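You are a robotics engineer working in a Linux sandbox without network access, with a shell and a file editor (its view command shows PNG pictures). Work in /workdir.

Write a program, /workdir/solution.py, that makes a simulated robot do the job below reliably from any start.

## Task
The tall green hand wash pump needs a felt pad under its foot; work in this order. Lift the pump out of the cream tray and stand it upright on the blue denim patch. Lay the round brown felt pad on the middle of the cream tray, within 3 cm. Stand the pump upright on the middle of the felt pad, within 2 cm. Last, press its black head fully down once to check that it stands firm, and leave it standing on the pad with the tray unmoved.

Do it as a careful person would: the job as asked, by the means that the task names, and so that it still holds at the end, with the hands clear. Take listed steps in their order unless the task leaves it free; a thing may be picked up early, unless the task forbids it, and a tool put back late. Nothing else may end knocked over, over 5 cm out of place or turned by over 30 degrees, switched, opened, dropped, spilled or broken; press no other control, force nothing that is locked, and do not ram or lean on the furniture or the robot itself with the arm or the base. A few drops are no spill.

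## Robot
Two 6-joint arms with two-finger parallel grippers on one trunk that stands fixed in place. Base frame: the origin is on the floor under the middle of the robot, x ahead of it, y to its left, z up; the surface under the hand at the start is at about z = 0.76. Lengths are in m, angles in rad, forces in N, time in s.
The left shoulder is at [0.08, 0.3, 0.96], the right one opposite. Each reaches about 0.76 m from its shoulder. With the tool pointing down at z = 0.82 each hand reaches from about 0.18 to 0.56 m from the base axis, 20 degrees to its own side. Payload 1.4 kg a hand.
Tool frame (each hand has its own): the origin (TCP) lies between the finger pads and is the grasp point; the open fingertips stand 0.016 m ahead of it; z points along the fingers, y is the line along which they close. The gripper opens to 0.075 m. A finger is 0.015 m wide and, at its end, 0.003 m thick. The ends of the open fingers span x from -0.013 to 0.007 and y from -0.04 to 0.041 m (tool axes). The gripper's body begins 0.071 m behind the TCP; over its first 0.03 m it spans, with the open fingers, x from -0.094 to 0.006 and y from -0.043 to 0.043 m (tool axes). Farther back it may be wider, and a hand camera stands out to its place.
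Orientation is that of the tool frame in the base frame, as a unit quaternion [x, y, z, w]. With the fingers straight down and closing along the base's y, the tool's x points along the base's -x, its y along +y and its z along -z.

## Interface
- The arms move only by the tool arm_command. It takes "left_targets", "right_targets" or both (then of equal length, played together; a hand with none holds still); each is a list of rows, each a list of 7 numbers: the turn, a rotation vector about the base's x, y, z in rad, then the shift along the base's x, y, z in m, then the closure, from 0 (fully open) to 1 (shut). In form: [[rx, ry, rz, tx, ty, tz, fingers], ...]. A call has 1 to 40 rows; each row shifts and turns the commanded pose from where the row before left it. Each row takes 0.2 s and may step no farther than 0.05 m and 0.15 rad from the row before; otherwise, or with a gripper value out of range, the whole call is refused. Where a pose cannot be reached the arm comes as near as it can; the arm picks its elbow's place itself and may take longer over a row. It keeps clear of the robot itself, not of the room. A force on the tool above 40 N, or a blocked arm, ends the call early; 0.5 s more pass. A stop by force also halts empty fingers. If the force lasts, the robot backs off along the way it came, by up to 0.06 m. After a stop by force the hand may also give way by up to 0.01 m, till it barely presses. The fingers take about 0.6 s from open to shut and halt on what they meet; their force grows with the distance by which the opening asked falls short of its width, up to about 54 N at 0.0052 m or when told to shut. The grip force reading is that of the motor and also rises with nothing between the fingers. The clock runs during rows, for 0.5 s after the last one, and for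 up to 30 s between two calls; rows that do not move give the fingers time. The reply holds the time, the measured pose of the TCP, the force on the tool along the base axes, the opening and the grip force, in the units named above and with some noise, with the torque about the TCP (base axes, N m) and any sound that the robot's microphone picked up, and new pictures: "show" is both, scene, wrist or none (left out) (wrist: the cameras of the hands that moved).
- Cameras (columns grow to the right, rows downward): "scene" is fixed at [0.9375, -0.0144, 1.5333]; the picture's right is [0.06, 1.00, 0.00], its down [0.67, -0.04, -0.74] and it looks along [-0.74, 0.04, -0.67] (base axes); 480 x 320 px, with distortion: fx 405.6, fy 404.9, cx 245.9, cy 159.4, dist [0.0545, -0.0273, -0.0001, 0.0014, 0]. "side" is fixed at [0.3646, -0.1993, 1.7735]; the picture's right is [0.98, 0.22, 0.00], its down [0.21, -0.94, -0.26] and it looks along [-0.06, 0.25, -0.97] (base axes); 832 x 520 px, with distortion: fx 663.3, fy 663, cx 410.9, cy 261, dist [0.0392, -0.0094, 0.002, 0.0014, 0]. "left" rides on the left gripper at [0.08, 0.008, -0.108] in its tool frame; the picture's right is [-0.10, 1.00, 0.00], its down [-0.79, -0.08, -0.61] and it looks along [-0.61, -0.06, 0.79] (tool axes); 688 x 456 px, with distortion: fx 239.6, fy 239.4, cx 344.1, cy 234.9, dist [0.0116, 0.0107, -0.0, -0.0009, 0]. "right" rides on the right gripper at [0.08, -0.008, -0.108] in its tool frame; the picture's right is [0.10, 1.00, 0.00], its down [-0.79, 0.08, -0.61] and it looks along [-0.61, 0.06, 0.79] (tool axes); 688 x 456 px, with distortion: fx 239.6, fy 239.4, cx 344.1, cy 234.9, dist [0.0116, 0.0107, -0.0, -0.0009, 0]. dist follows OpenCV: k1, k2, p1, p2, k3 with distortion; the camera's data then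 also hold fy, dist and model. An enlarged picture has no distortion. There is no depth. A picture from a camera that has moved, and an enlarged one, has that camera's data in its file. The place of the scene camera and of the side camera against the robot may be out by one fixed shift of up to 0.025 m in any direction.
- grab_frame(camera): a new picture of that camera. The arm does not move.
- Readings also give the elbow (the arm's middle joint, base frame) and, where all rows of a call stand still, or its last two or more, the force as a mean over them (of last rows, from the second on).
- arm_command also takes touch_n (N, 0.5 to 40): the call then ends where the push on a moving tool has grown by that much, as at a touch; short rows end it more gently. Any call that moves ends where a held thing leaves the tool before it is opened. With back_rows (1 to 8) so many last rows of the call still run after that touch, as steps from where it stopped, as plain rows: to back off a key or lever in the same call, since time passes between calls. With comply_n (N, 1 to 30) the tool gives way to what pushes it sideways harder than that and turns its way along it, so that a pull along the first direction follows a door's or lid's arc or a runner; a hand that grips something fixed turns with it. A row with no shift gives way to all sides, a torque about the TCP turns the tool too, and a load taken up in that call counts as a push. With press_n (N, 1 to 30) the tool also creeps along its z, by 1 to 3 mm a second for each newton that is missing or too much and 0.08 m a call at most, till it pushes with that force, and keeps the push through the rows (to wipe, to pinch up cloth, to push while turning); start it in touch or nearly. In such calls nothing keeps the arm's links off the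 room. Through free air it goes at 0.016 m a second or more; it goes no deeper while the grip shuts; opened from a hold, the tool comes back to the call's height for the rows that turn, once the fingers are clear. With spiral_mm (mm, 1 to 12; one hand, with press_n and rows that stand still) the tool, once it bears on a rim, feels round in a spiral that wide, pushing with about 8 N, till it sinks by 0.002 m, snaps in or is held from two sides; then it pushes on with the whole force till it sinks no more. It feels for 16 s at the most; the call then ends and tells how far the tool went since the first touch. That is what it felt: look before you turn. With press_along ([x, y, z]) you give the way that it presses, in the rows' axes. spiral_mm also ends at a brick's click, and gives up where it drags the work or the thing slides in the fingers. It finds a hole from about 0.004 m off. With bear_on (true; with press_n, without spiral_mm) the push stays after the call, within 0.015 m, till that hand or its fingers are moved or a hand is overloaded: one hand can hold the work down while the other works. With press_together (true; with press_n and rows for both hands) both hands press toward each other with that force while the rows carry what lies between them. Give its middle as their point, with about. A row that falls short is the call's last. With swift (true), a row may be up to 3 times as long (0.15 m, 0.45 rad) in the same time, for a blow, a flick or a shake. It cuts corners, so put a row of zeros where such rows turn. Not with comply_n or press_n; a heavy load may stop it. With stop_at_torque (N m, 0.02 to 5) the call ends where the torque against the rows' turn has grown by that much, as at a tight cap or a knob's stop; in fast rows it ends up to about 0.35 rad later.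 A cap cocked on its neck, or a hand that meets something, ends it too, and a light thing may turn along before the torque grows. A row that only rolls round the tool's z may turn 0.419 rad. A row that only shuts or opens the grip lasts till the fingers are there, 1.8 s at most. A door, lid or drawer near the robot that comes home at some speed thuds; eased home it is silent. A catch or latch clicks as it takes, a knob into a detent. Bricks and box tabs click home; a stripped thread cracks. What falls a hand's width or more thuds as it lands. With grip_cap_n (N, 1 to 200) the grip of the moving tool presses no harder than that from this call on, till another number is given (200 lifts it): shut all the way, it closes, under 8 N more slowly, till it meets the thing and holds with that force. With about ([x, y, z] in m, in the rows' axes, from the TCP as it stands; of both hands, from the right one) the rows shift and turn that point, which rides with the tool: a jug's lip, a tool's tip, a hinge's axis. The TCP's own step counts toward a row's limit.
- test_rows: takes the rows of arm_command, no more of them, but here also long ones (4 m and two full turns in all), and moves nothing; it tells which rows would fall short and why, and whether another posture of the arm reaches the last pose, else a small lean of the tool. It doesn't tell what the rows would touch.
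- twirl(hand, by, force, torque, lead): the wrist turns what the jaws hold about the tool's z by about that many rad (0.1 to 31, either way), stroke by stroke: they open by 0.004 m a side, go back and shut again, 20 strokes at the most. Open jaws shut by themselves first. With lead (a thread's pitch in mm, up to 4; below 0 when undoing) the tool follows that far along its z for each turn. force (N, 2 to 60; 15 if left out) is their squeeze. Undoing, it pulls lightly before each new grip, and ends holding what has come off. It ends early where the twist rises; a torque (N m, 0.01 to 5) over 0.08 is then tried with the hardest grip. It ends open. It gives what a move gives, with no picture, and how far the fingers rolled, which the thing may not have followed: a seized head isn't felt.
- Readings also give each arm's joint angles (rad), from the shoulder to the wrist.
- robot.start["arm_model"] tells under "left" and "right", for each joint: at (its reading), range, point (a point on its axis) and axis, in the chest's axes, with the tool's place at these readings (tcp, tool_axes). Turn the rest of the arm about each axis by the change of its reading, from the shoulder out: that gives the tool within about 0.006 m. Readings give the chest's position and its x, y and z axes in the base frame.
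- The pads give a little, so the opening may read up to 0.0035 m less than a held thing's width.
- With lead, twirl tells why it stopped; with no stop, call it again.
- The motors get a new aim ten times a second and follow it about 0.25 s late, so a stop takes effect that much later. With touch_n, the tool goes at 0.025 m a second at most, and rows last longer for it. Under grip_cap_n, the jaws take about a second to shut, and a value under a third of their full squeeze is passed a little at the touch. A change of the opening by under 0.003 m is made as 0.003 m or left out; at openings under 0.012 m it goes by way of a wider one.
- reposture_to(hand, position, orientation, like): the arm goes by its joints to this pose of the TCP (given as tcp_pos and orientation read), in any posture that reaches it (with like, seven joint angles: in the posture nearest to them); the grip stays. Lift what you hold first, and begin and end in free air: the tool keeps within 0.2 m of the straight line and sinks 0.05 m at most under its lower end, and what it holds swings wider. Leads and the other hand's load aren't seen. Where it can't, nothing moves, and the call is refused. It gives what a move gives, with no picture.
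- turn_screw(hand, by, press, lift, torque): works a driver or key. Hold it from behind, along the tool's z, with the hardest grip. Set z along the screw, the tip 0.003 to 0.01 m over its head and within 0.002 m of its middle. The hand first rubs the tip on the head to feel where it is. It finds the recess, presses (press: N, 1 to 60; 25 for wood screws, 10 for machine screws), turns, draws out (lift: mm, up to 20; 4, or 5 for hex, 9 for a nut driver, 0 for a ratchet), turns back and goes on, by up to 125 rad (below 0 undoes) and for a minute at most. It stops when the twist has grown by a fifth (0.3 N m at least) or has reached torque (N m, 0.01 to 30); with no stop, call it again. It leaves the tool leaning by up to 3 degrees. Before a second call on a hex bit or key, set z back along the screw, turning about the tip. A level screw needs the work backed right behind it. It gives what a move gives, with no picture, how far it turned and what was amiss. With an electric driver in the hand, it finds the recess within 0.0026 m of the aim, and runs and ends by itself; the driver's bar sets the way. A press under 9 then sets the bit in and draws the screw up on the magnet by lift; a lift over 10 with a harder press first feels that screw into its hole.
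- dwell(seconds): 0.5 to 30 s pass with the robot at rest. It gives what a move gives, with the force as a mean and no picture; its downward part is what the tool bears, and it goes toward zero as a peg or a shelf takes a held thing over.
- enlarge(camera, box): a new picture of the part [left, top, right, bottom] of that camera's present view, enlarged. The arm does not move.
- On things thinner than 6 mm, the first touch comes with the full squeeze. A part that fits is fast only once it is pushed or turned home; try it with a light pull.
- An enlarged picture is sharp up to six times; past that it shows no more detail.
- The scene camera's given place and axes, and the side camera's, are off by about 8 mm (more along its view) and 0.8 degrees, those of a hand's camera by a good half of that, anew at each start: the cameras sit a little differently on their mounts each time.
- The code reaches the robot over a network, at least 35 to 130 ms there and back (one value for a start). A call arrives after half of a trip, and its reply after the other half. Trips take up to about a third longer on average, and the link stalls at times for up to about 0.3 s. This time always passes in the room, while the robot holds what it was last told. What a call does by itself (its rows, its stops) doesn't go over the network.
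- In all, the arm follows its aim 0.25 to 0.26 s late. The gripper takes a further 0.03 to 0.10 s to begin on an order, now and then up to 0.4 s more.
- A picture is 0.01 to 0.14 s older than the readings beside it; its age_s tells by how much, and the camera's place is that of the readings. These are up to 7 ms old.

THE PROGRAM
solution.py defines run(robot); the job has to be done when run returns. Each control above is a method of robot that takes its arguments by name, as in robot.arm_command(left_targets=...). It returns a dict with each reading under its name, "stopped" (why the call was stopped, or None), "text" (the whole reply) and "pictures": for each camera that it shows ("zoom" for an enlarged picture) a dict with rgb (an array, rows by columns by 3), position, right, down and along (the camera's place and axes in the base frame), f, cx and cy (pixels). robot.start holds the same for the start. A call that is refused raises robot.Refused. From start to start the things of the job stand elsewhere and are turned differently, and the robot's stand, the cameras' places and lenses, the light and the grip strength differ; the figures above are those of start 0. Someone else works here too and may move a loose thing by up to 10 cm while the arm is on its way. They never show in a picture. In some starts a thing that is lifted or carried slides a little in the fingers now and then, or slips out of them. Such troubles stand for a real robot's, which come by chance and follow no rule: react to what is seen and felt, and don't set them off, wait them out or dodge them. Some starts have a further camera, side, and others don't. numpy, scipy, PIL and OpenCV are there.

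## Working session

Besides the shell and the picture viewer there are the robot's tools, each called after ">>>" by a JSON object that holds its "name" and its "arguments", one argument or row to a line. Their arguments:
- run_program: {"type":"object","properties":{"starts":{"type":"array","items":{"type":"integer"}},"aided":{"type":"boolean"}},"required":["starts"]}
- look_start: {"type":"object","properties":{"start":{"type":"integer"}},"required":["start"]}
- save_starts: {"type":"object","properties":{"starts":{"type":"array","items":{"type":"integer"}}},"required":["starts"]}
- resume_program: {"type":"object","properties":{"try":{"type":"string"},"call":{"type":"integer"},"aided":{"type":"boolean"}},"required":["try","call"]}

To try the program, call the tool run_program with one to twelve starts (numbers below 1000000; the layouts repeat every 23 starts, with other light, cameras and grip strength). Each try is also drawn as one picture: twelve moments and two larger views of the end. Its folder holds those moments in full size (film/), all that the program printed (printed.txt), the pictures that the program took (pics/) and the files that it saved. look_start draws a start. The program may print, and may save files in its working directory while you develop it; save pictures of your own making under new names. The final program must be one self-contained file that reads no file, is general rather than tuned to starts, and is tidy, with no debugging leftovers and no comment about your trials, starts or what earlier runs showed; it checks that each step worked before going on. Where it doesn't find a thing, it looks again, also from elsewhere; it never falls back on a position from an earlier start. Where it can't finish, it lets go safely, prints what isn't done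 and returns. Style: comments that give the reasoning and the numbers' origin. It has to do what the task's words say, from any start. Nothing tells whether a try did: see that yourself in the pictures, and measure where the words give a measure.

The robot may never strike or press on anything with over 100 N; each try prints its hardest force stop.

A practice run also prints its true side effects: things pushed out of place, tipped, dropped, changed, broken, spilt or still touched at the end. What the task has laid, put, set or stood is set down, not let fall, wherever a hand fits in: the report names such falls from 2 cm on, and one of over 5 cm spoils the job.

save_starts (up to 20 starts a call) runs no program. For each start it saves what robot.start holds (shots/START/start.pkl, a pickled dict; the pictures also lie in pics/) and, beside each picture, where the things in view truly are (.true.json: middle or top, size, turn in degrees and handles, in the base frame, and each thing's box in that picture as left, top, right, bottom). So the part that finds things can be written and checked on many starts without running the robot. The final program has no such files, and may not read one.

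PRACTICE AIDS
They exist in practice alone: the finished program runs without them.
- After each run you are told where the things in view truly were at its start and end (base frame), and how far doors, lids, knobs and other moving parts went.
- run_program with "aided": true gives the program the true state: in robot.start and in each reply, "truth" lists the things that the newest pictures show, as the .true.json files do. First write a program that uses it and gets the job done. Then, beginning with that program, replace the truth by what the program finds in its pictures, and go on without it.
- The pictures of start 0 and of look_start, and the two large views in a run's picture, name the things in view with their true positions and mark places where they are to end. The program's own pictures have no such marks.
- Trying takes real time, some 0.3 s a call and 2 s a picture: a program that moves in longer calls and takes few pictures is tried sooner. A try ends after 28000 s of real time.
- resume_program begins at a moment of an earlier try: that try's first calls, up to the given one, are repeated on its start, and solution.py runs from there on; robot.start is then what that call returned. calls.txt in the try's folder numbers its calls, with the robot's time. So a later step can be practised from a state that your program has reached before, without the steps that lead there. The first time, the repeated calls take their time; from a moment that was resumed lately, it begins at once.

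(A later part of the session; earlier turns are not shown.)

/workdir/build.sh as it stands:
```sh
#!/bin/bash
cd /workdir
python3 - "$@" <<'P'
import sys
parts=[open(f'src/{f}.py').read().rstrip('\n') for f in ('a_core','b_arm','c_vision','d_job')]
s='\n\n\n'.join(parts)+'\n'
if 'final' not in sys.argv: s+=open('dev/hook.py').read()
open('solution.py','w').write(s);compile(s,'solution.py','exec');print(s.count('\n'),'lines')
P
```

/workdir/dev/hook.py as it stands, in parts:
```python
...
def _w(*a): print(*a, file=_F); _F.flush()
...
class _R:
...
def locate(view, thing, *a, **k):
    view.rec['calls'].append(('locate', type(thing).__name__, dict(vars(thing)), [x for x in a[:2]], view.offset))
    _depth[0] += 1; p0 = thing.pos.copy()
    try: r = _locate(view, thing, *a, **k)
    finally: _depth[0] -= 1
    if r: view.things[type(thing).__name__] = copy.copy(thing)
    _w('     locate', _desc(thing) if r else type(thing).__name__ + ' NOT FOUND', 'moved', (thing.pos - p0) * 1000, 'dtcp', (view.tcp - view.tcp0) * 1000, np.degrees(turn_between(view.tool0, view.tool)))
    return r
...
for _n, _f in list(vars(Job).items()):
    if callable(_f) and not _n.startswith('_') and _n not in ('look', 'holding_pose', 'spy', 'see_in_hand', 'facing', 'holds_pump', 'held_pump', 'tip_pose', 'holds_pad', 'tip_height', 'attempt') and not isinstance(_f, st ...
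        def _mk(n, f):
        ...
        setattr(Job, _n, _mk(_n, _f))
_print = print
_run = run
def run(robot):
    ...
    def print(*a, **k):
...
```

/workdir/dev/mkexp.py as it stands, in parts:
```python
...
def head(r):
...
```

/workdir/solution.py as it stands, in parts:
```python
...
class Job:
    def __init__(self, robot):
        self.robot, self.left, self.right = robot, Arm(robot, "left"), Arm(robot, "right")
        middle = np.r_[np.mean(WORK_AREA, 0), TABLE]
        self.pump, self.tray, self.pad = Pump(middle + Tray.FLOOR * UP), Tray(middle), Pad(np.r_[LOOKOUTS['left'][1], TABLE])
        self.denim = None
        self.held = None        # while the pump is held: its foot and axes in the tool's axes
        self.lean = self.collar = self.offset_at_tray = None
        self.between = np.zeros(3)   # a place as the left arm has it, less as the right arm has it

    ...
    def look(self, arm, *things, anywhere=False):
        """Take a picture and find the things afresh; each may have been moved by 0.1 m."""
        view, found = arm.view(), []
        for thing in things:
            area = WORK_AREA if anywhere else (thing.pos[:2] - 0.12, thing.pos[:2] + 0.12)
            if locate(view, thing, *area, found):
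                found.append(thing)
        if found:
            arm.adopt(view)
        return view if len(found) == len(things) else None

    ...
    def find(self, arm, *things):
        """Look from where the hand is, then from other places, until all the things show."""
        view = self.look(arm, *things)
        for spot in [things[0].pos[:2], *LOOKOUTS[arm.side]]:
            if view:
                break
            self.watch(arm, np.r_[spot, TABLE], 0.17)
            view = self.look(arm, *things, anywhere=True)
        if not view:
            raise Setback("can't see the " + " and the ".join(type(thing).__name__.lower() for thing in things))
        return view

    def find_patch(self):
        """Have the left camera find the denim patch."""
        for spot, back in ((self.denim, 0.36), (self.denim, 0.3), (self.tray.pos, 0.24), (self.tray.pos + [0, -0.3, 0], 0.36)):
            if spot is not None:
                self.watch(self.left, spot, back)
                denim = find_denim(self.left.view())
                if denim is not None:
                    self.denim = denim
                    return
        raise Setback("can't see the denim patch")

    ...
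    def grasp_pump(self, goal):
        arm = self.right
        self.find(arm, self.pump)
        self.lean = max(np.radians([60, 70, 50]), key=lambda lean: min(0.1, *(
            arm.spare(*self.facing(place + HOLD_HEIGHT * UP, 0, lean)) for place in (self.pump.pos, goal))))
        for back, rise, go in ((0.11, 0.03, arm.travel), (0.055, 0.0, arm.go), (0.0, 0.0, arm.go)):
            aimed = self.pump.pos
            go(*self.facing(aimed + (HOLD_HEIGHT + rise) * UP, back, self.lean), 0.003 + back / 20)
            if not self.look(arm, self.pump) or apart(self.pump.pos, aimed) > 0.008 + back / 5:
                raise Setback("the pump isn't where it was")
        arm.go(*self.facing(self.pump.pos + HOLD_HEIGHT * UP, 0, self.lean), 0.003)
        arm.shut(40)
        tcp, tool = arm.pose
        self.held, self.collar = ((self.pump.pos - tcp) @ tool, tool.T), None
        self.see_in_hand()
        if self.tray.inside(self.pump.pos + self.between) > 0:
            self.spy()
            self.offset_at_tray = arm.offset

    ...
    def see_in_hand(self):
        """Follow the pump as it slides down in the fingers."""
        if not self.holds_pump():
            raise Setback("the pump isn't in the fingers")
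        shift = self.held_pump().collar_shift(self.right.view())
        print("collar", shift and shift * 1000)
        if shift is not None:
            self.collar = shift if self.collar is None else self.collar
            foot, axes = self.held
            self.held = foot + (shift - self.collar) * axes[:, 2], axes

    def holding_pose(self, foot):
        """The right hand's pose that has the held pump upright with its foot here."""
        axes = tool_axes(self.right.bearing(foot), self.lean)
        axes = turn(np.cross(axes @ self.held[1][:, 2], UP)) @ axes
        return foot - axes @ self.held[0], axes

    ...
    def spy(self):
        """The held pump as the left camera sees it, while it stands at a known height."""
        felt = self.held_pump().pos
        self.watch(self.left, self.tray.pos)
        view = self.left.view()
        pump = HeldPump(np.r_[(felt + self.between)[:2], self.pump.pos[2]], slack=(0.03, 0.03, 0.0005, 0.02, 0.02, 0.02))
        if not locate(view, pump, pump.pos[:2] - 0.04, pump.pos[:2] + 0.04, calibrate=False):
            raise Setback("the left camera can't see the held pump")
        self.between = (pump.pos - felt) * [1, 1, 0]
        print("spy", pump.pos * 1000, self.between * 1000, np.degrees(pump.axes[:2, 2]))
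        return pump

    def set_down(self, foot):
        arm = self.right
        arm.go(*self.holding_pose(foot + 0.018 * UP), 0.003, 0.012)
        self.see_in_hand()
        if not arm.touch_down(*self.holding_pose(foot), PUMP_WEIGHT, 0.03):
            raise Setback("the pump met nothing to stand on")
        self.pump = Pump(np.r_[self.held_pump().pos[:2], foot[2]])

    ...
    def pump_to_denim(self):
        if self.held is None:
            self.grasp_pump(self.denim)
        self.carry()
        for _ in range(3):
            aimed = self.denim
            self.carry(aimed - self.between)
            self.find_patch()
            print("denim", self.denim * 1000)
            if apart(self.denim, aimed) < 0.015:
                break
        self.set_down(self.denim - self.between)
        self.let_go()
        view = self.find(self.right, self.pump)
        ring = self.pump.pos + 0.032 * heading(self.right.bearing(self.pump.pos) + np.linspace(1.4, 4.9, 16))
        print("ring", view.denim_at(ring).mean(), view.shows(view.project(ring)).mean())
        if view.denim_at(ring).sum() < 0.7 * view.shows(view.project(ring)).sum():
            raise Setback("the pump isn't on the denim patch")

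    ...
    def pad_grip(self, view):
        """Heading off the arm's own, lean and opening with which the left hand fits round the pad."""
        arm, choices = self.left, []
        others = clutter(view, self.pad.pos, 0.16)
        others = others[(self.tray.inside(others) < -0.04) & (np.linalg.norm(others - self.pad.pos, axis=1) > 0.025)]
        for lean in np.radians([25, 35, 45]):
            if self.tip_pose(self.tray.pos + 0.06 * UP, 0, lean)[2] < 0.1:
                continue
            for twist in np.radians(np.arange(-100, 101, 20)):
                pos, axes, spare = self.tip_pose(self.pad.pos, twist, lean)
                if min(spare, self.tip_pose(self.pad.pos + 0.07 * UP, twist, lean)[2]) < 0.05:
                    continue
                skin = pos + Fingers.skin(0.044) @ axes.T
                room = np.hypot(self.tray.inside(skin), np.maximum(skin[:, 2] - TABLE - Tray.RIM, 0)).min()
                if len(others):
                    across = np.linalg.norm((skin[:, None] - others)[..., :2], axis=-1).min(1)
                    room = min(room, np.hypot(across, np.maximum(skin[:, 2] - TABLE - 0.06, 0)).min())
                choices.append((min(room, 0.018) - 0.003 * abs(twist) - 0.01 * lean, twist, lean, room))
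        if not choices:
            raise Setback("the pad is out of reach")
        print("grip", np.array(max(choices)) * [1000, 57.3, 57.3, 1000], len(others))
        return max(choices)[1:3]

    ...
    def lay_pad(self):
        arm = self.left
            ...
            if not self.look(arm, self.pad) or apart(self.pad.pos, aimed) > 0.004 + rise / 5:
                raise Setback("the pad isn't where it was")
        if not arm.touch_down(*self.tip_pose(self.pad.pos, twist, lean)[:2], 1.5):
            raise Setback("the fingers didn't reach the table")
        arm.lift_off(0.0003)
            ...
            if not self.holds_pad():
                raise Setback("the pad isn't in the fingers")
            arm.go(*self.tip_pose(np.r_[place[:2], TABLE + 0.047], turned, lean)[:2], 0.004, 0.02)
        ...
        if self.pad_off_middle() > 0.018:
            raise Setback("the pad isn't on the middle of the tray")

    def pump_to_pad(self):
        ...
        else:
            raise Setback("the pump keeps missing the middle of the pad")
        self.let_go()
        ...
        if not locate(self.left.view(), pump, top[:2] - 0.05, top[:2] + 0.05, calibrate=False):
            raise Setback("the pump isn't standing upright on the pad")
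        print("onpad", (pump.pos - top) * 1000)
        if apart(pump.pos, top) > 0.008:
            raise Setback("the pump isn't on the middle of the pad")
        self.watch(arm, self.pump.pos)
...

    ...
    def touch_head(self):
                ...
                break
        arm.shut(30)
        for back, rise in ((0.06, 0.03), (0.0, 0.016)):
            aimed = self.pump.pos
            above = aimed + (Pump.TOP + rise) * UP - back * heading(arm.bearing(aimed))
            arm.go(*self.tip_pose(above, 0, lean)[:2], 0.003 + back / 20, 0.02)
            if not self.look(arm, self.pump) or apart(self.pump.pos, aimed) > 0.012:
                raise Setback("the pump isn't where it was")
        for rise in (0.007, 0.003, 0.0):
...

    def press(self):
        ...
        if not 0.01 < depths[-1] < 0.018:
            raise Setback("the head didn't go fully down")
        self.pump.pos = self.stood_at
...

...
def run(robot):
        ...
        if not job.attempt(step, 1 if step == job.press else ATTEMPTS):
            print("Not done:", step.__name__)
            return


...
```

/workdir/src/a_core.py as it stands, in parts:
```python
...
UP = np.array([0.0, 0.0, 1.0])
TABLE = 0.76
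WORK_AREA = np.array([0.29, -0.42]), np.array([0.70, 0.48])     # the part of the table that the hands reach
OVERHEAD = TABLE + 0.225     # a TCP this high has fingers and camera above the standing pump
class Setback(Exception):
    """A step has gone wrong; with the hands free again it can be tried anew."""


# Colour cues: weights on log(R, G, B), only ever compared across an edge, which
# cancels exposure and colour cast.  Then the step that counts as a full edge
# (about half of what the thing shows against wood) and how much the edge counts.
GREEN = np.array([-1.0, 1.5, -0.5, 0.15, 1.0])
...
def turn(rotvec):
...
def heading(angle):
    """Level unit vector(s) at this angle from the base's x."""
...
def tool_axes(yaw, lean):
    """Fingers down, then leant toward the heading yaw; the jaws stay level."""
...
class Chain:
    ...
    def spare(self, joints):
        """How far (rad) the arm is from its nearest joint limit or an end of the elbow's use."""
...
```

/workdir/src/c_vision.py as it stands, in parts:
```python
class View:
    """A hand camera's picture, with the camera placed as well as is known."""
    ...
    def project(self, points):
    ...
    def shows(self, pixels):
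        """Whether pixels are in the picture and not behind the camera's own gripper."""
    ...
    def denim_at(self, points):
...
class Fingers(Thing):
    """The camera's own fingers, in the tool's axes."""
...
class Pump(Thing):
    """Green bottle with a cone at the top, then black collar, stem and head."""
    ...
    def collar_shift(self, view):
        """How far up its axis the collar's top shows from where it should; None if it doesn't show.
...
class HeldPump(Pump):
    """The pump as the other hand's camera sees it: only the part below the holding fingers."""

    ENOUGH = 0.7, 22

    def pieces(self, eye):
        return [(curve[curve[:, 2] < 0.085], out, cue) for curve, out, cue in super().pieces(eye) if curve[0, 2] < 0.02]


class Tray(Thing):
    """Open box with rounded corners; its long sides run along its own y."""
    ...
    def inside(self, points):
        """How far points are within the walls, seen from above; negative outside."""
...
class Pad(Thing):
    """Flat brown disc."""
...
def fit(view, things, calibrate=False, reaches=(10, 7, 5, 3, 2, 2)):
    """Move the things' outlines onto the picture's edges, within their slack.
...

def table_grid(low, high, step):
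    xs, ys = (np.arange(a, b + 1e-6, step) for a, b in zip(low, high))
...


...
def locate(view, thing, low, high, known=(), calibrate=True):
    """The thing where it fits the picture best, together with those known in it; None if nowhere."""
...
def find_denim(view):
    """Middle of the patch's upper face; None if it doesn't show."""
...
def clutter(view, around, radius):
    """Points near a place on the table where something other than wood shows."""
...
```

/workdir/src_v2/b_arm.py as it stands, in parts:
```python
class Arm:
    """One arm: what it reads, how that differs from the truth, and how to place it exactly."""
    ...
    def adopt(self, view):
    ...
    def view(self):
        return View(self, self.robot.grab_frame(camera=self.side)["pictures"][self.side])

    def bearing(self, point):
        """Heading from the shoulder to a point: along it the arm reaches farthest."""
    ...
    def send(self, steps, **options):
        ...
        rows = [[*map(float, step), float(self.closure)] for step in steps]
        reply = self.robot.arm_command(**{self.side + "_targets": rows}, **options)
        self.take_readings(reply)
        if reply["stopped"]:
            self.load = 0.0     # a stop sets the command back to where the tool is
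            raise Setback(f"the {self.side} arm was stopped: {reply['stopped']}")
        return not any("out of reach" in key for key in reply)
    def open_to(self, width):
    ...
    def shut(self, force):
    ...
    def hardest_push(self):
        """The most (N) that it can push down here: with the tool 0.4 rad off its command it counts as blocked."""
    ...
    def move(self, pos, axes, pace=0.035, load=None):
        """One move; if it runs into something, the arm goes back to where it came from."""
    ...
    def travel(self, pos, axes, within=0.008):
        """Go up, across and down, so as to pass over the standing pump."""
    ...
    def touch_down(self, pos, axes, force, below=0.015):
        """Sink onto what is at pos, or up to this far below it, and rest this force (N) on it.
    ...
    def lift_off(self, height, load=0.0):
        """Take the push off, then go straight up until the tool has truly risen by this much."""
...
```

View /workdir/dev/m.png

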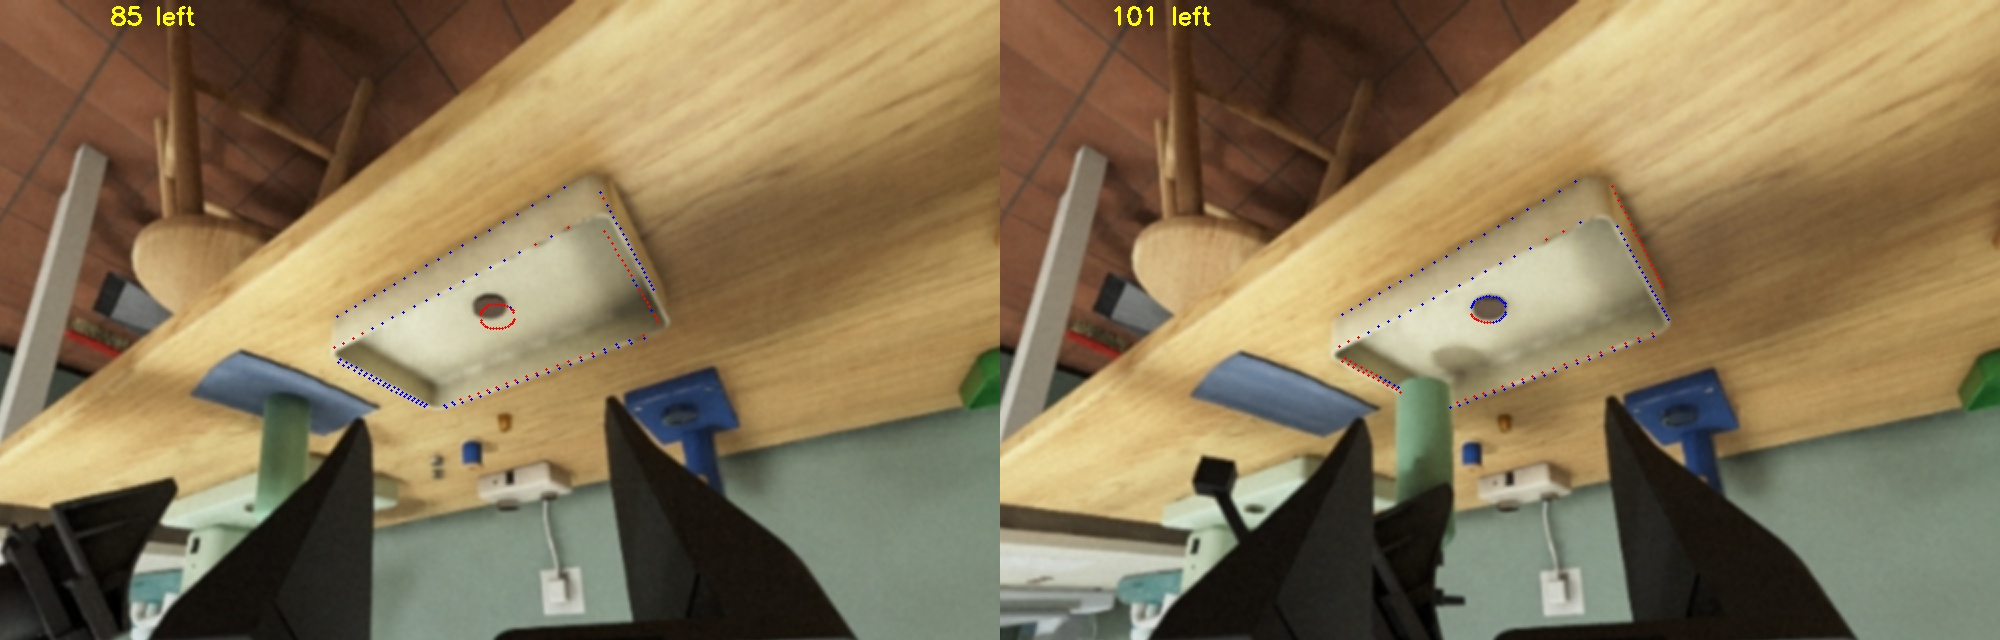

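```bash
cd /workdir; cat > src/d_job.py <<'E'
# Spots at which each camera looks in turn while searching; together they cover the work area.
LOOKOUTS = {"left": np.array([[0.48, 0.05, TABLE], [0.48, 0.28, TABLE], [0.45, -0.15, TABLE]]),
            "right": np.array([[0.48, 0.02, TABLE], [0.48, -0.22, TABLE], [0.45, 0.15, TABLE]])}
TIP = np.array([0.003, 0.0, 0.016])         # the fingers' leading corner, in the tool's axes
HOLD_HEIGHT = 0.105                         # high on the bottle's straight part, so that it hangs
PUMP_WEIGHT = 2.7                           # N, from the arm's sag with the pump in hand
CARRY_HEIGHT = TABLE + Tray.RIM + 0.018     # the foot just clears the rim, so a slip ends low
STROKE = 0.013                              # the head's travel: the bare stem's length
SETBACKS = 12                               # so many may happen before the job is given up


def apart(a, b):
    """Level distance."""
    return np.linalg.norm((a - b)[:2])


class Job:
    """The steps of the job, and what is known of the things meanwhile."""

    def __init__(self, robot):
        self.robot, self.left, self.right = robot, Arm(robot, "left"), Arm(robot, "right")
        # Until a thing has been seen, its place only says where to look first.
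        middle, side = LOOKOUTS["left"][:2]
        self.pump, self.tray, self.pad = Pump(middle + Tray.FLOOR * UP), Tray(middle), Pad(side)
        self.denim = self.tray_at_start = None
        self.between = np.zeros(3)      # a place as the left arm has it, less as the right arm has it
        self.at_tray = {}               # for each arm, the view that calibrated it at the tray
        self.held = None                # while the pump is held: its foot and axes in the tool's axes
        self.lean = None                # the right hand's lean for this hold
        self.collar = None              # where the collar showed as the hold began
        self.stood_at = None            # the pump on the pad, as the waiting right camera has it
        self.pressed = False

    # ---- Seeing

    def look(self, arm, *things, anywhere=False):
        """Take a picture and find the things afresh; the view if all of them show, else None."""
        view, found = arm.view(), []
        for thing in things:
            # Someone may have moved it by 0.1 m.
            area = WORK_AREA if anywhere else (thing.pos[:2] - 0.12, thing.pos[:2] + 0.12)
            if locate(view, thing, *area, found):
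                found.append(thing)
        if found:
            arm.adopt(view)
        return view if len(found) == len(things) else None

    def watch(self, arm, point, back=0.2):
        """Hold the camera so that it sees a point aslant: outlines seen from above are ambiguous."""
        yaw = arm.bearing(point)
        for distance in back + np.array([0, -0.04, 0.04, -0.08, 0.08, 0.12, 0.16]):
            pos = np.r_[(point - distance * heading(yaw))[:2], OVERHEAD - 0.015]
            axes = tool_axes(yaw, np.radians(35))
            if arm.spare(pos, axes) > 0.05:
                break
        if np.linalg.norm(pos - arm.pos) > 0.02:
            arm.travel(pos, axes)

    def watch_tray(self):
        """Bring the left camera back to its view of the tray: the same posture has the same errors."""
        self.left.adopt(self.at_tray["left"])
        self.watch(self.left, self.tray.pos)

    def find(self, arm, *things):
        """Look from where the hand is, then from other places, until all the things show."""
        view = self.look(arm, *things)
        for spot in (things[0].pos, *LOOKOUTS[arm.side]):
            if view:
                break
            self.watch(arm, spot, 0.17)
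            view = self.look(arm, *things, anywhere=True)
        if not view:
            names = (type(thing).__name__.lower() for thing in things)
            raise Setback("can't see the " + " and the ".join(names))
        return view

    def find_patch(self):
        """Have the left camera find the denim patch, from far enough back to leave the right hand room."""
        beside = self.tray.pos + [0, -0.3, 0]
        for spot, back in ((self.denim, 0.36), (self.denim, 0.3), (self.tray.pos, 0.24), (beside, 0.36)):
            if spot is not None:
                self.watch(self.left, spot, back)
                denim = find_denim(self.left.view())
                if denim is not None:
                    self.denim = denim
                    return
        raise Setback("can't see the denim patch")

    def survey(self):
        """Calibrate both cameras, find the things and relate the two arms by way of the tray."""
        for arm in (self.left, self.right):
            # Where its own fingers show tells how the camera really sits on the hand.
            arm.mount_error = np.zeros(3)
            view = View(arm, self.robot.grab_frame(camera=arm.side)["pictures"][arm.side])
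            fingers = Fingers(view)
            fit(view, [fingers], reaches=(16, 12, 8, 5, 3, 2, 2))
            arm.mount_error = (view.tcp - fingers.pos) @ view.tool
        self.watch(self.left, LOOKOUTS["left"][0], 0.23)
        self.look(self.left, self.pump, self.tray, self.pad, anywhere=True)
        self.watch(self.left, self.tray.pos)
        self.at_tray["left"] = self.find(self.left, self.pump, self.tray)
        self.tray_at_start, self.denim = self.tray.pos, find_denim(self.at_tray["left"])
        if self.denim is None:
            self.find_patch()
        tray = copy.copy(self.tray)
        self.watch(self.right, self.pump.pos, 0.16)
        self.find(self.right, self.pump, tray)
        self.between = (self.tray.pos - tray.pos) * [1, 1, 0]

    # ---- Moving the pump (right hand)

    def facing(self, point, back, lean):
        """The right hand's pose this far short of a point; drawn back, it may lean less to stay in reach."""
        yaw = self.right.bearing(point)
        for less in np.radians([0, 10, 20, 30] if back else [0]):
            pose = point - back * heading(yaw), tool_axes(yaw, lean - less)
            if self.right.spare(*pose) > 0:
                break
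        return pose

    def grasp_pump(self, goal):
        """Take the bottle from the side, looking again at each stage of the approach."""
        arm = self.right
        self.find(arm, self.pump)
        # About 60 degrees keeps the gripper's body off the head and its camera off the table.
        self.lean = max(np.radians([60, 70, 50]), key=lambda lean: min(0.1, *(
            arm.spare(*self.facing(place + HOLD_HEIGHT * UP, 0, lean)) for place in (self.pump.pos, goal))))
        for back, rise, go in ((0.11, 0.03, arm.travel), (0.055, 0.0, arm.go), (0.0, 0.0, arm.go)):
            aimed = self.pump.pos
            go(*self.facing(aimed + (HOLD_HEIGHT + rise) * UP, back, self.lean), 0.003 + back / 20)
            view = self.look(arm, self.pump)
            if not view or apart(self.pump.pos, aimed) > 0.008 + back / 5:
                raise Setback("the pump isn't where it was")
        arm.go(*self.facing(self.pump.pos + HOLD_HEIGHT * UP, 0, self.lean), 0.003)
        arm.shut(40)    # many times the pump's weight, so that it doesn't swing in the fingers
        tcp, tool = arm.pose
        self.held, self.collar = ((self.pump.pos - tcp) @ tool, tool.T), None
        self.see_in_hand()
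        if self.tray.inside(self.pump.pos + self.between) > 0:
            # The pump comes back to this spot, so this is the place to relate the two arms exactly.
            self.spy()
            self.at_tray["right"] = view

    def holds_pump(self):
        return self.held is not None and abs(self.right.width - 2 * Pump.RADIUS) < 0.005

    def held_pump(self):
        tcp, tool = self.right.pose
        return Pump(tcp + tool @ self.held[0], tool @ self.held[1])

    def see_in_hand(self):
        """Check the hold, and follow the pump if it has slid down in the fingers."""
        if not self.holds_pump():
            raise Setback("the pump isn't in the fingers")
        shift = self.held_pump().collar_shift(self.right.view())
        if shift is not None:
            self.collar = shift if self.collar is None else self.collar
            foot, axes = self.held
            self.held = foot + (shift - self.collar) * axes[:, 2], axes

    def spy(self):
        """Where the left camera sees the foot of the held pump, while that stands on something.

        The holding hand's camera sees neither the foot nor what is under it.
        """
        felt = self.held_pump().pos
        self.watch_tray()
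        pump = HeldPump(np.r_[(felt + self.between)[:2], self.pump.pos[2]], slack=HeldPump.STANDING)
        if not locate(self.left.view(), pump, pump.pos[:2] - 0.04, pump.pos[:2] + 0.04, calibrate=False):
            raise Setback("the left camera can't see the held pump")
        self.between = (pump.pos - felt) * [1, 1, 0]
        return pump.pos

    def holding_pose(self, foot):
        """The right hand's pose that has the held pump upright with its foot here."""
        axes = tool_axes(self.right.bearing(foot), self.lean)
        axes = turn(np.cross(axes @ self.held[1][:, 2], UP)) @ axes
        return foot - axes @ self.held[0], axes

    def carry(self, place=None):
        """Bring the pump at carrying height over a place that the left camera has seen, or just lift it."""
        foot = self.held_pump().pos if place is None else place - self.between
        self.right.go(*self.holding_pose(np.r_[foot[:2], CARRY_HEIGHT]), 0.004, 0.015, PUMP_WEIGHT)
        self.see_in_hand()

    def set_down(self, place):
        """Lower the pump onto a place that the left camera has seen, until that bears its weight."""
        arm, foot = self.right, place - self.between
        arm.go(*self.holding_pose(foot + 0.018 * UP), 0.003, 0.012)
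        self.see_in_hand()
        if not arm.touch_down(*self.holding_pose(foot), PUMP_WEIGHT, 0.03):
            raise Setback("the pump met nothing to stand on")
        self.pump = Pump(np.r_[self.held_pump().pos[:2], foot[2]])

    def let_go(self):
        """Open in stages, so that the bent wrist can't flick the pump as it springs back; then withdraw."""
        arm = self.right
        self.held = None
        for gap in (0.004, 0.004, 0.009):
            arm.open_to(2 * Pump.RADIUS + gap)
        arm.open_to(Arm.WIDEST)
        pos = arm.pos
        arm.go(*self.facing(pos + 0.005 * UP, 0.055, self.lean), 0.01, 0.015)
        arm.go(*self.facing(pos + 0.03 * UP, 0.11, self.lean))

    def pump_to_denim(self):
        self.grasp_pump(self.denim)
        self.carry()
        for _ in range(3):      # follow the patch if it has been moved meanwhile
            aimed = self.denim
            self.carry(aimed)
            self.find_patch()
            if apart(self.denim, aimed) < 0.015:
                break
        self.set_down(self.denim)
        self.let_go()
        # Denim has to show all round the near half of the foot, which the pump itself doesn't hide.
        view = self.find(self.right, self.pump)
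        ring = self.pump.pos + 0.032 * heading(self.right.bearing(self.pump.pos) + np.linspace(1.4, 4.9, 16))
        if view.denim_at(ring).sum() < 0.7 * view.shows(view.project(ring)).sum():
            raise Setback("the pump isn't on the denim patch")

    def pump_to_pad(self):
        """The pad is narrower than the foot: the pump stands level only within 0.014 m of its middle."""
        arm = self.right
        self.grasp_pump(self.tray.pos)
        for allowed in (0.005, 0.006, 0.008, 0.008):
            self.carry()
            if "right" in self.at_tray:
                arm.adopt(self.at_tray["right"])
            # Look at the pad at the last moment, with the pump waiting beside it and not hiding it.
            self.carry(self.tray.pos + self.tray.axes @ [0, -0.06, 0])
            if self.pad_off_middle() > 0.022:
                raise Undone("the pad has left the middle of the tray")
            top = np.r_[self.pad.pos[:2], TABLE + Tray.FLOOR + Pad.HEIGHT]
            self.carry(top)
            self.set_down(top)
            if apart(self.spy(), top) < allowed:
                break
            arm.lift_off(0.008, PUMP_WEIGHT)
        else:
            raise Setback("the pump keeps missing the middle of the pad")
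        self.let_go()
        pump = Pump(top)
        if not locate(self.left.view(), pump, top[:2] - 0.05, top[:2] + 0.05, calibrate=False):
            raise Setback("the pump isn't standing upright on the pad")
        if apart(pump.pos, top) > 0.009:    # leaves room for the 0.004 that pressing may shift it
            raise Setback("the pump isn't on the middle of the pad")
        self.watch(arm, self.pump.pos)
        self.find(arm, self.pump)
        self.stood_at, self.pump = self.pump.pos, pump

    def pump_has_stayed(self):
        """The right camera doesn't move once the pump is on the pad, so it shows even a small shift."""
        pump = Pump(self.stood_at)
        return self.look(self.right, pump) and apart(pump.pos, self.stood_at) < 0.007

    # ---- Laying the pad (left hand)

    def tip_pose(self, place, lean, twist=0.0):
        """The left hand's pose with its fingertips at a place, headed twist off the arm's own way."""
        axes = tool_axes(self.left.bearing(place) + twist, lean)
        return place - axes @ TIP, axes

    def pad_grip(self, view, opening):
        """The lean and twist with which the left hand has most room round the pad."""
        arm, pad, choices = self.left, self.pad.pos, []
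        others = clutter(view, pad, 0.16)
        others = others[(self.tray.inside(others) < -0.04) & (np.linalg.norm(others - pad, axis=1) > 0.025)]
        for lean in np.radians([25, 35, 45]):       # leaning lets the camera see the fingers' goal
            if arm.spare(*self.tip_pose(self.tray.pos + 0.06 * UP, lean)) < 0.1:
                continue
            for twist in np.radians(np.arange(-100, 101, 20)):
                pos, axes = self.tip_pose(pad, lean, twist)
                if min(arm.spare(pos, axes), arm.spare(pos + 0.07 * UP, axes)) < 0.05:
                    continue
                skin = pos + Fingers.skin(opening) @ axes.T
                height = skin[:, 2] - TABLE
                room = np.hypot(self.tray.inside(skin), np.maximum(height - Tray.RIM, 0)).min()
                if len(others):     # their height doesn't show, so take 0.06 m for it
                    across = np.linalg.norm((skin[:, None] - others)[..., :2], axis=-1).min(1)
                    room = min(room, np.hypot(across, np.maximum(height - 0.06, 0)).min())
                # 0.018 m of room is ample; given that, take the plainest pose.
                choices.append((min(room, 0.018) - 0.003 * abs(twist) - 0.01 * lean, lean, twist))
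        if not choices:
            raise Setback("the pad is out of reach")
        return max(choices)[1:]

    def holds_pad(self):
        # The opening reads about 0.002 m less than what is held.
        return self.left.closure == 1 and abs(self.left.width - 2 * Pad.RADIUS + 0.002) < 0.005

    def pad_off_middle(self):
        self.watch_tray()
        self.at_tray["left"] = self.find(self.left, self.pad, self.tray)
        return apart(self.pad.pos, self.tray.pos)

    def leave_pad(self, pos, axes, below=0.015):
        """Set the pad down; open just off the surface, as fingers that bear on the tray would drag it."""
        arm = self.left
        arm.touch_down(pos, axes, 1.0, below)
        arm.lift_off(0.0025)
        arm.open_to(2 * Pad.RADIUS + 0.008)
        arm.go(arm.pos + 0.05 * UP, arm.pose[1], 0.01, 0.015)
        arm.open_to(Arm.WIDEST)

    def lay_pad(self):
        arm, opening = self.left, 2 * Pad.RADIUS + 0.016
        self.watch(arm, self.pad.pos, 0.12)
        view = self.find(arm, self.pad, self.tray)
        self.pad.pos[2] = TABLE + Tray.FLOOR * (self.tray.inside(self.pad.pos) > 0)
        lean, twist = self.pad_grip(view, opening)
        # Only the way from pad to tray is kept: it stays true while closer looks refine the pad's place.
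        to_middle = np.r_[(self.tray.pos - self.pad.pos)[:2], TABLE + Tray.FLOOR - self.pad.pos[2]]
        arm.open_to(opening)
        for rise, go in ((0.07, arm.travel), (0.018, arm.go)):
            aimed = self.pad.pos
            go(*self.tip_pose(aimed + rise * UP, lean, twist), 0.002 + rise / 25)
            if not self.look(arm, self.pad) or apart(self.pad.pos, aimed) > 0.004 + rise / 5:
                raise Setback("the pad isn't where it was")
        # The pad is thinner than the arm is exact, so the fingers feel for the table and shut along it.
        if not arm.touch_down(*self.tip_pose(self.pad.pos, lean, twist), 1.5):
            raise Setback("the fingers didn't reach the table")
        arm.lift_off(0.0003)
        arm.shut(10)    # gently, as felt squashes
        middle = self.pad.pos + to_middle
        for place, height, turned in ((self.pad.pos, Tray.RIM + 0.013, twist), (middle, Tray.RIM + 0.013, 0),
                                      (middle, Tray.FLOOR + 0.016, 0)):
            if not self.holds_pad():
                raise Setback("the pad isn't in the fingers")
            arm.go(*self.tip_pose(np.r_[place[:2], TABLE + height], lean, turned), 0.0035, 0.02)
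        self.pad = Pad(middle)
        self.leave_pad(*self.tip_pose(middle, lean))
        if self.pad_off_middle() > 0.018:   # 0.03 is allowed; the rest is for the camera's error
            raise Setback("the pad isn't on the middle of the tray")

    # ---- Pressing the head (left hand)

    def tip_depth(self):
        """How far the left fingertips are below the top of the unpressed head, as their camera sees it."""
        view = self.left.view()
        pump = Pump(self.pump.pos, slack=(0.004, 0.004, 0.01, 0.02, 0.02, 0.02))
        fit(view, [pump])
        return Pump.TOP - (view.tcp + view.tool @ TIP - pump.pos) @ pump.axes[:, 2]

    def touch_head(self):
        """Rest the shut fingers on the middle of the head; returns the TCP's place there."""
        arm = self.left
        for lean in np.radians([35, 40, 45, 50, 60]):   # the steeper the hand, the stiffer it presses
            if arm.spare(*self.tip_pose(self.pump.pos + (Pump.TOP + 0.03) * UP, lean)) > 0.15:
                break
        arm.shut(30)
        for back, rise in ((0.2, 0.03), (0.06, 0.03), (0.0, 0.016)):
            aimed = self.pump.pos
            if back < 0.1:
                above = aimed + (Pump.TOP + rise) * UP - back * heading(arm.bearing(aimed))
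                arm.go(*self.tip_pose(above, lean), 0.003 + back / 20, 0.02)
            if not self.pump_has_stayed():
                raise Undone("the pump has left the pad")
            if not self.look(arm, self.pump) or apart(self.pump.pos, aimed) > 0.012:
                raise Setback("the pump isn't where it was")
        for rise in (0.007, 0.003, 0.0):
            pos, axes = self.tip_pose(self.pump.pos + (Pump.TOP + rise) * UP, lean)
            arm.move(pos, axes, 0.01)
        return pos

    def press_head(self):
        """One stroke, by load instead of by distance, with the fingertips kept over the pump's axis.

        Under the 12 N that the stroke takes, the arm bends by several
        centimetres, much of it sideways, which would tip the pump off the pad.
        """
        if self.pressed:
            raise Setback("the head is not to be pressed a second time")
        arm, touch = self.left, self.touch_head()
        depths, sink, bottomed = [], 0.001, False
        for load in np.linspace(0, min(arm.hardest_push(), 17), 13)[1:]:
            before, axes = arm.pose
            arm.move(np.r_[touch[:2], before[2] - sink], axes, 0.01, -load)
            sink = np.clip(before[2] - arm.pos[2], 0.0005, 0.003)
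            depths.append(self.tip_depth())
            self.pressed = self.pressed or depths[-1] > STROKE / 3
            # Fully down: about a stroke deep, and the last 3 N have taken it no further.
            bottomed = len(depths) > 2 and depths[-1] > STROKE - 0.003 and depths[-1] - depths[-3] < 0.001
            if bottomed or depths[-1] > 2 * STROKE:     # as deep as that, the fingers have slid off
                break
        for _ in range(15):
            load = max(load - 3, 0)
            arm.move(np.r_[touch[:2], arm.pos[2] + 0.0035], arm.pose[1], 0.012, -load)
            if load == 0 and arm.pos[2] > touch[2] + 0.007:
                break
        arm.go(touch + 0.025 * UP, arm.pose[1], 0.005, 0.012)
        self.watch_tray()
        if not bottomed and not STROKE - 0.0015 < depths[-1] < STROKE + 0.003:
            raise Setback("the head didn't go fully down")

    def check_end(self):
        if not self.pump_has_stayed():
            print("Not done: the pump didn't stay on the middle of the pad.")
        self.find(self.left, self.pump, self.tray)
        if apart(self.tray.pos, self.tray_at_start) > 0.02:     # the camera has it to about 0.01
            print("Not done: the tray hasn't stayed in its place.")

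    # ---- After a setback

    def free_left(self):
        """Set down the pad if it is held, and go up."""
        arm = self.left
        if self.holds_pad():
            self.leave_pad(*arm.pose, 0.06)
        arm.go(np.r_[arm.pos[:2], max(arm.pos[2], OVERHEAD)], arm.pose[1], 0.01, 0.025, load=0)
        arm.open_to(Arm.WIDEST)

    def free_right(self):
        """Stand the pump on the denim if it is held, and let go of whatever else the fingers have."""
        if self.holds_pump():
            self.carry()
            self.carry(self.denim)
            self.set_down(self.denim)
        elif self.held is not None:     # it has slipped out, and is to be looked for under the hand
            self.pump = Pump(np.r_[self.held_pump().pos[:2], self.pump.pos[2]])
        if self.right.closure > 0:
            self.let_go()

    def free_hands(self):
        for free in (self.free_left, self.free_right):
            for _ in range(3):
                try:
                    free()
                    break
                except Setback as setback:
                    print(f"While letting go: {setback}.")


def run(robot):
    job = Job(robot)
    steps = [(job.survey, "find the things"),
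             (job.pump_to_denim, "stand the pump on the denim patch"),
             (job.lay_pad, "lay the pad on the middle of the tray"),
             (job.pump_to_pad, "stand the pump on the middle of the pad"),
             (job.press_head, "press the pump's head fully down"),
             (job.check_end, "check that pump and tray are in place")]
    done = setbacks = 0
    while done < len(steps):
        try:
            steps[done][0]()
            done += 1
        except Setback as setback:
            print(f"Setback: {setback}.")
            job.free_hands()
            done -= isinstance(setback, Undone)
            setbacks += 1
            if job.pressed or setbacks > SETBACKS:      # the head is pressed only once
                print("Not done:", "; ".join(what for _, what in steps[done:]) + ".")
                return
    print("Finished.")
E
python3 - <<'E'
p='/workdir/src/d_job.py'; s=open(p).read()
s=s.replace('''        if self.pressed:
            raise Setback("the head is not to be pressed a second time")
''','')
s=s.replace('''            view = View(arm, self.robot.grab_frame(camera=arm.side)["pictures"][arm.side])
''','''            view = arm.view()
''')
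s=s.replace('''        self.robot, self.left, self.right = robot, Arm(robot, "left"), Arm(robot, "right")''','''        self.left, self.right = Arm(robot, "left"), Arm(robot, "right")''')
s=s.replace('''        arm.shut(30)
        for back, rise in ((0.2, 0.03), (0.06, 0.03), (0.0, 0.016)):
            aimed = self.pump.pos
            if back < 0.1:
                above = aimed + (Pump.TOP + rise) * UP - back * heading(arm.bearing(aimed))
                arm.go(*self.tip_pose(above, lean), 0.003 + back / 20, 0.02)
            if not self.pump_has_stayed():''','''        self.watch_tray()
        self.find(arm, self.pump)
        arm.shut(30)
        for back, rise in ((0.06, 0.03), (0.0, 0.016)):
            aimed = self.pump.pos
            above = aimed + (Pump.TOP + rise) * UP - back * heading(arm.bearing(aimed))
            arm.go(*self.tip_pose(above, lean), 0.003 + back / 20, 0.02)
            if not self.pump_has_stayed():''')
open(p,'w').write(s)
p='/workdir/src/a_core.py'; s=open(p).read()
s='''"""Put the felt pad under the hand wash pump, then try the pump on it.

The right hand moves the pump; the left hand lays the pad and presses the head.

The arms read some degrees off and the fixed cameras up to 0.025 m, while the
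pump has to stand within about a centimetre of the pad's middle.  So the work
is steered by the hands' own cameras.  Outlines of the things are fitted to
each picture, which gives their places and, since they rest level on the table,
the errors of the arm's joints as well.  The arms are also soft and their force
reading is mostly friction, so a touch is told from the tool's not following,
and forces are set by leading the joints by load over stiffness.

Lengths are in m, angles in rad, forces in N; the things' sizes are measured ones.
"""

'''+s
s=s.replace('''    """A step has gone wrong; with the hands free again it can be tried anew."""
''','''    """A step has gone wrong; with the hands free again it can be tried anew."""


class Undone(Setback):
    """What the step before achieved no longer holds, so the job goes back to that one."""
''')
open(p,'w').write(s)
p='/workdir/src/b_arm.py'; s=open(p).read()
s=s.replace('''        reply = self.robot.arm_command(**{self.side + "_targets": rows}, **options)
''','''        try:
            reply = self.robot.arm_command(**{self.side + "_targets": rows}, **options)
        except self.robot.Refused as refusal:
            raise Setback(f"the {self.side} arm refused a move: {refusal}") from refusal
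''')
open(p,'w').write(s)
p='/workdir/src/c_vision.py'; s=open(p).read()
s=s.replace('''    ENOUGH = 0.7, 22
''','''    ENOUGH = 0.7, 22
    STANDING = (0.03, 0.03, 0.0005, 0.02, 0.02, 0.02)   # slack: the hand may tilt it by a degree or two
''')
open(p,'w').write(s)
p='/workdir/dev/hook.py'; s=open(p).read()
s=s.replace("'tip_height', 'attempt')","'tip_depth', 'attempt', 'pump_has_stayed', 'watch')")
s=s.replace("_print = print\n","""def _tell(cls, name, scale=1000):
    f = getattr(cls, name) if cls else globals()[name]
    def g(*a, **k):
        r = f(*a, **k); _w('   >>', name, None if r is None else np.array(r) * scale); return r
    if cls: setattr(cls, name, g)
    else: globals()[name] = g
_tell(Job, 'tip_depth'); _tell(Job, 'spy'); _tell(Pump, 'collar_shift'); _tell(None, 'find_denim'); _tell(Job, 'pad_grip', 57.3); _tell(Job, 'pad_off_middle')
_print = print
""")
s=s.replace("    if r: view.things[type(thing).__name__] = copy.copy(thing)\n","    if r:\n        for t in [thing] + list(a[2] if len(a) > 2 else []): view.things[type(t).__name__] = copy.copy(t)\n")
open(p,'w').write(s)
E
./build.sh
```

```text
1246 lines
```

```bash
cd /workdir; python3 - <<'E'
p='/workdir/src/d_job.py'; s=open(p).read()
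a=s.index('        """Calibrate both cameras'); b=s.index('        self.watch(self.left, LOOKOUTS["left"][0], 0.23)')
s=s[:a]+'        """Find the things, and relate the two arms by way of the tray."""\n'+s[b:]
s=s.replace('''        self.left, self.right = Arm(robot, "left"), Arm(robot, "right")
''','''        self.left, self.right = Arm(robot, "left"), Arm(robot, "right")
        for arm in (self.left, self.right):
            arm.mount_error = mount_error(View(arm, robot.start["pictures"][arm.side]))
''')
a=s.index('        self.watch_tray()\n        self.find(arm, self.pump)\n        arm.shut(30)'); b=s.index('    def press_head')
s=s[:a]+'''        arm.shut(30)
        for back, rise in ((0.06, 0.03), (0.0, 0.016), (0.0, 0.008)):
            if not self.pump_has_stayed():
                raise Undone("the pump has left the pad")
            aimed = self.pump.pos
            above = aimed + (Pump.TOP + rise) * UP - back * heading(arm.bearing(aimed))
            arm.go(*self.tip_pose(above, lean), 0.003 + back / 20, 0.02)
            if not self.look(arm, self.pump) or apart(self.pump.pos, aimed) > 0.012:
                raise Setback("the pump isn't where it was")
        for rise in (0.004, 0.0):
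            pos, axes = self.tip_pose(self.pump.pos + (Pump.TOP + rise) * UP, lean)
            arm.move(pos, axes, 0.01)
        return pos

'''+s[b:]
a=s.index('    def check_end'); b=s.index('    # ---- After a setback')
s=s[:a]+'''    def check_end(self):
        if not self.pump_has_stayed():
            raise Setback("the pump didn't stay on the middle of the pad")
        self.find(self.left, self.pump, self.tray)
        if apart(self.tray.pos, self.tray_at_start) > 0.02:     # the camera has it to about 0.01
            raise Setback("the tray isn't where it was at first")

'''+s[b:]
s=s.replace('"check that pump and tray are in place"','"leave the pump on the pad with the tray unmoved"')
open(p,'w').write(s)
p='/workdir/src/c_vision.py'; s=open(p).read()
s=s.replace('''def table_grid(''','''def mount_error(view):
    """How far the camera really sits from its given place on the hand, by where its own fingers show."""
    fingers = Fingers(view)
    fit(view, [fingers], reaches=(16, 12, 8, 5, 3, 2, 2))
    return (view.tcp - fingers.pos) @ view.tool


def table_grid(''')
open(p,'w').write(s)
E
./build.sh
```

```text
1246 lines
```

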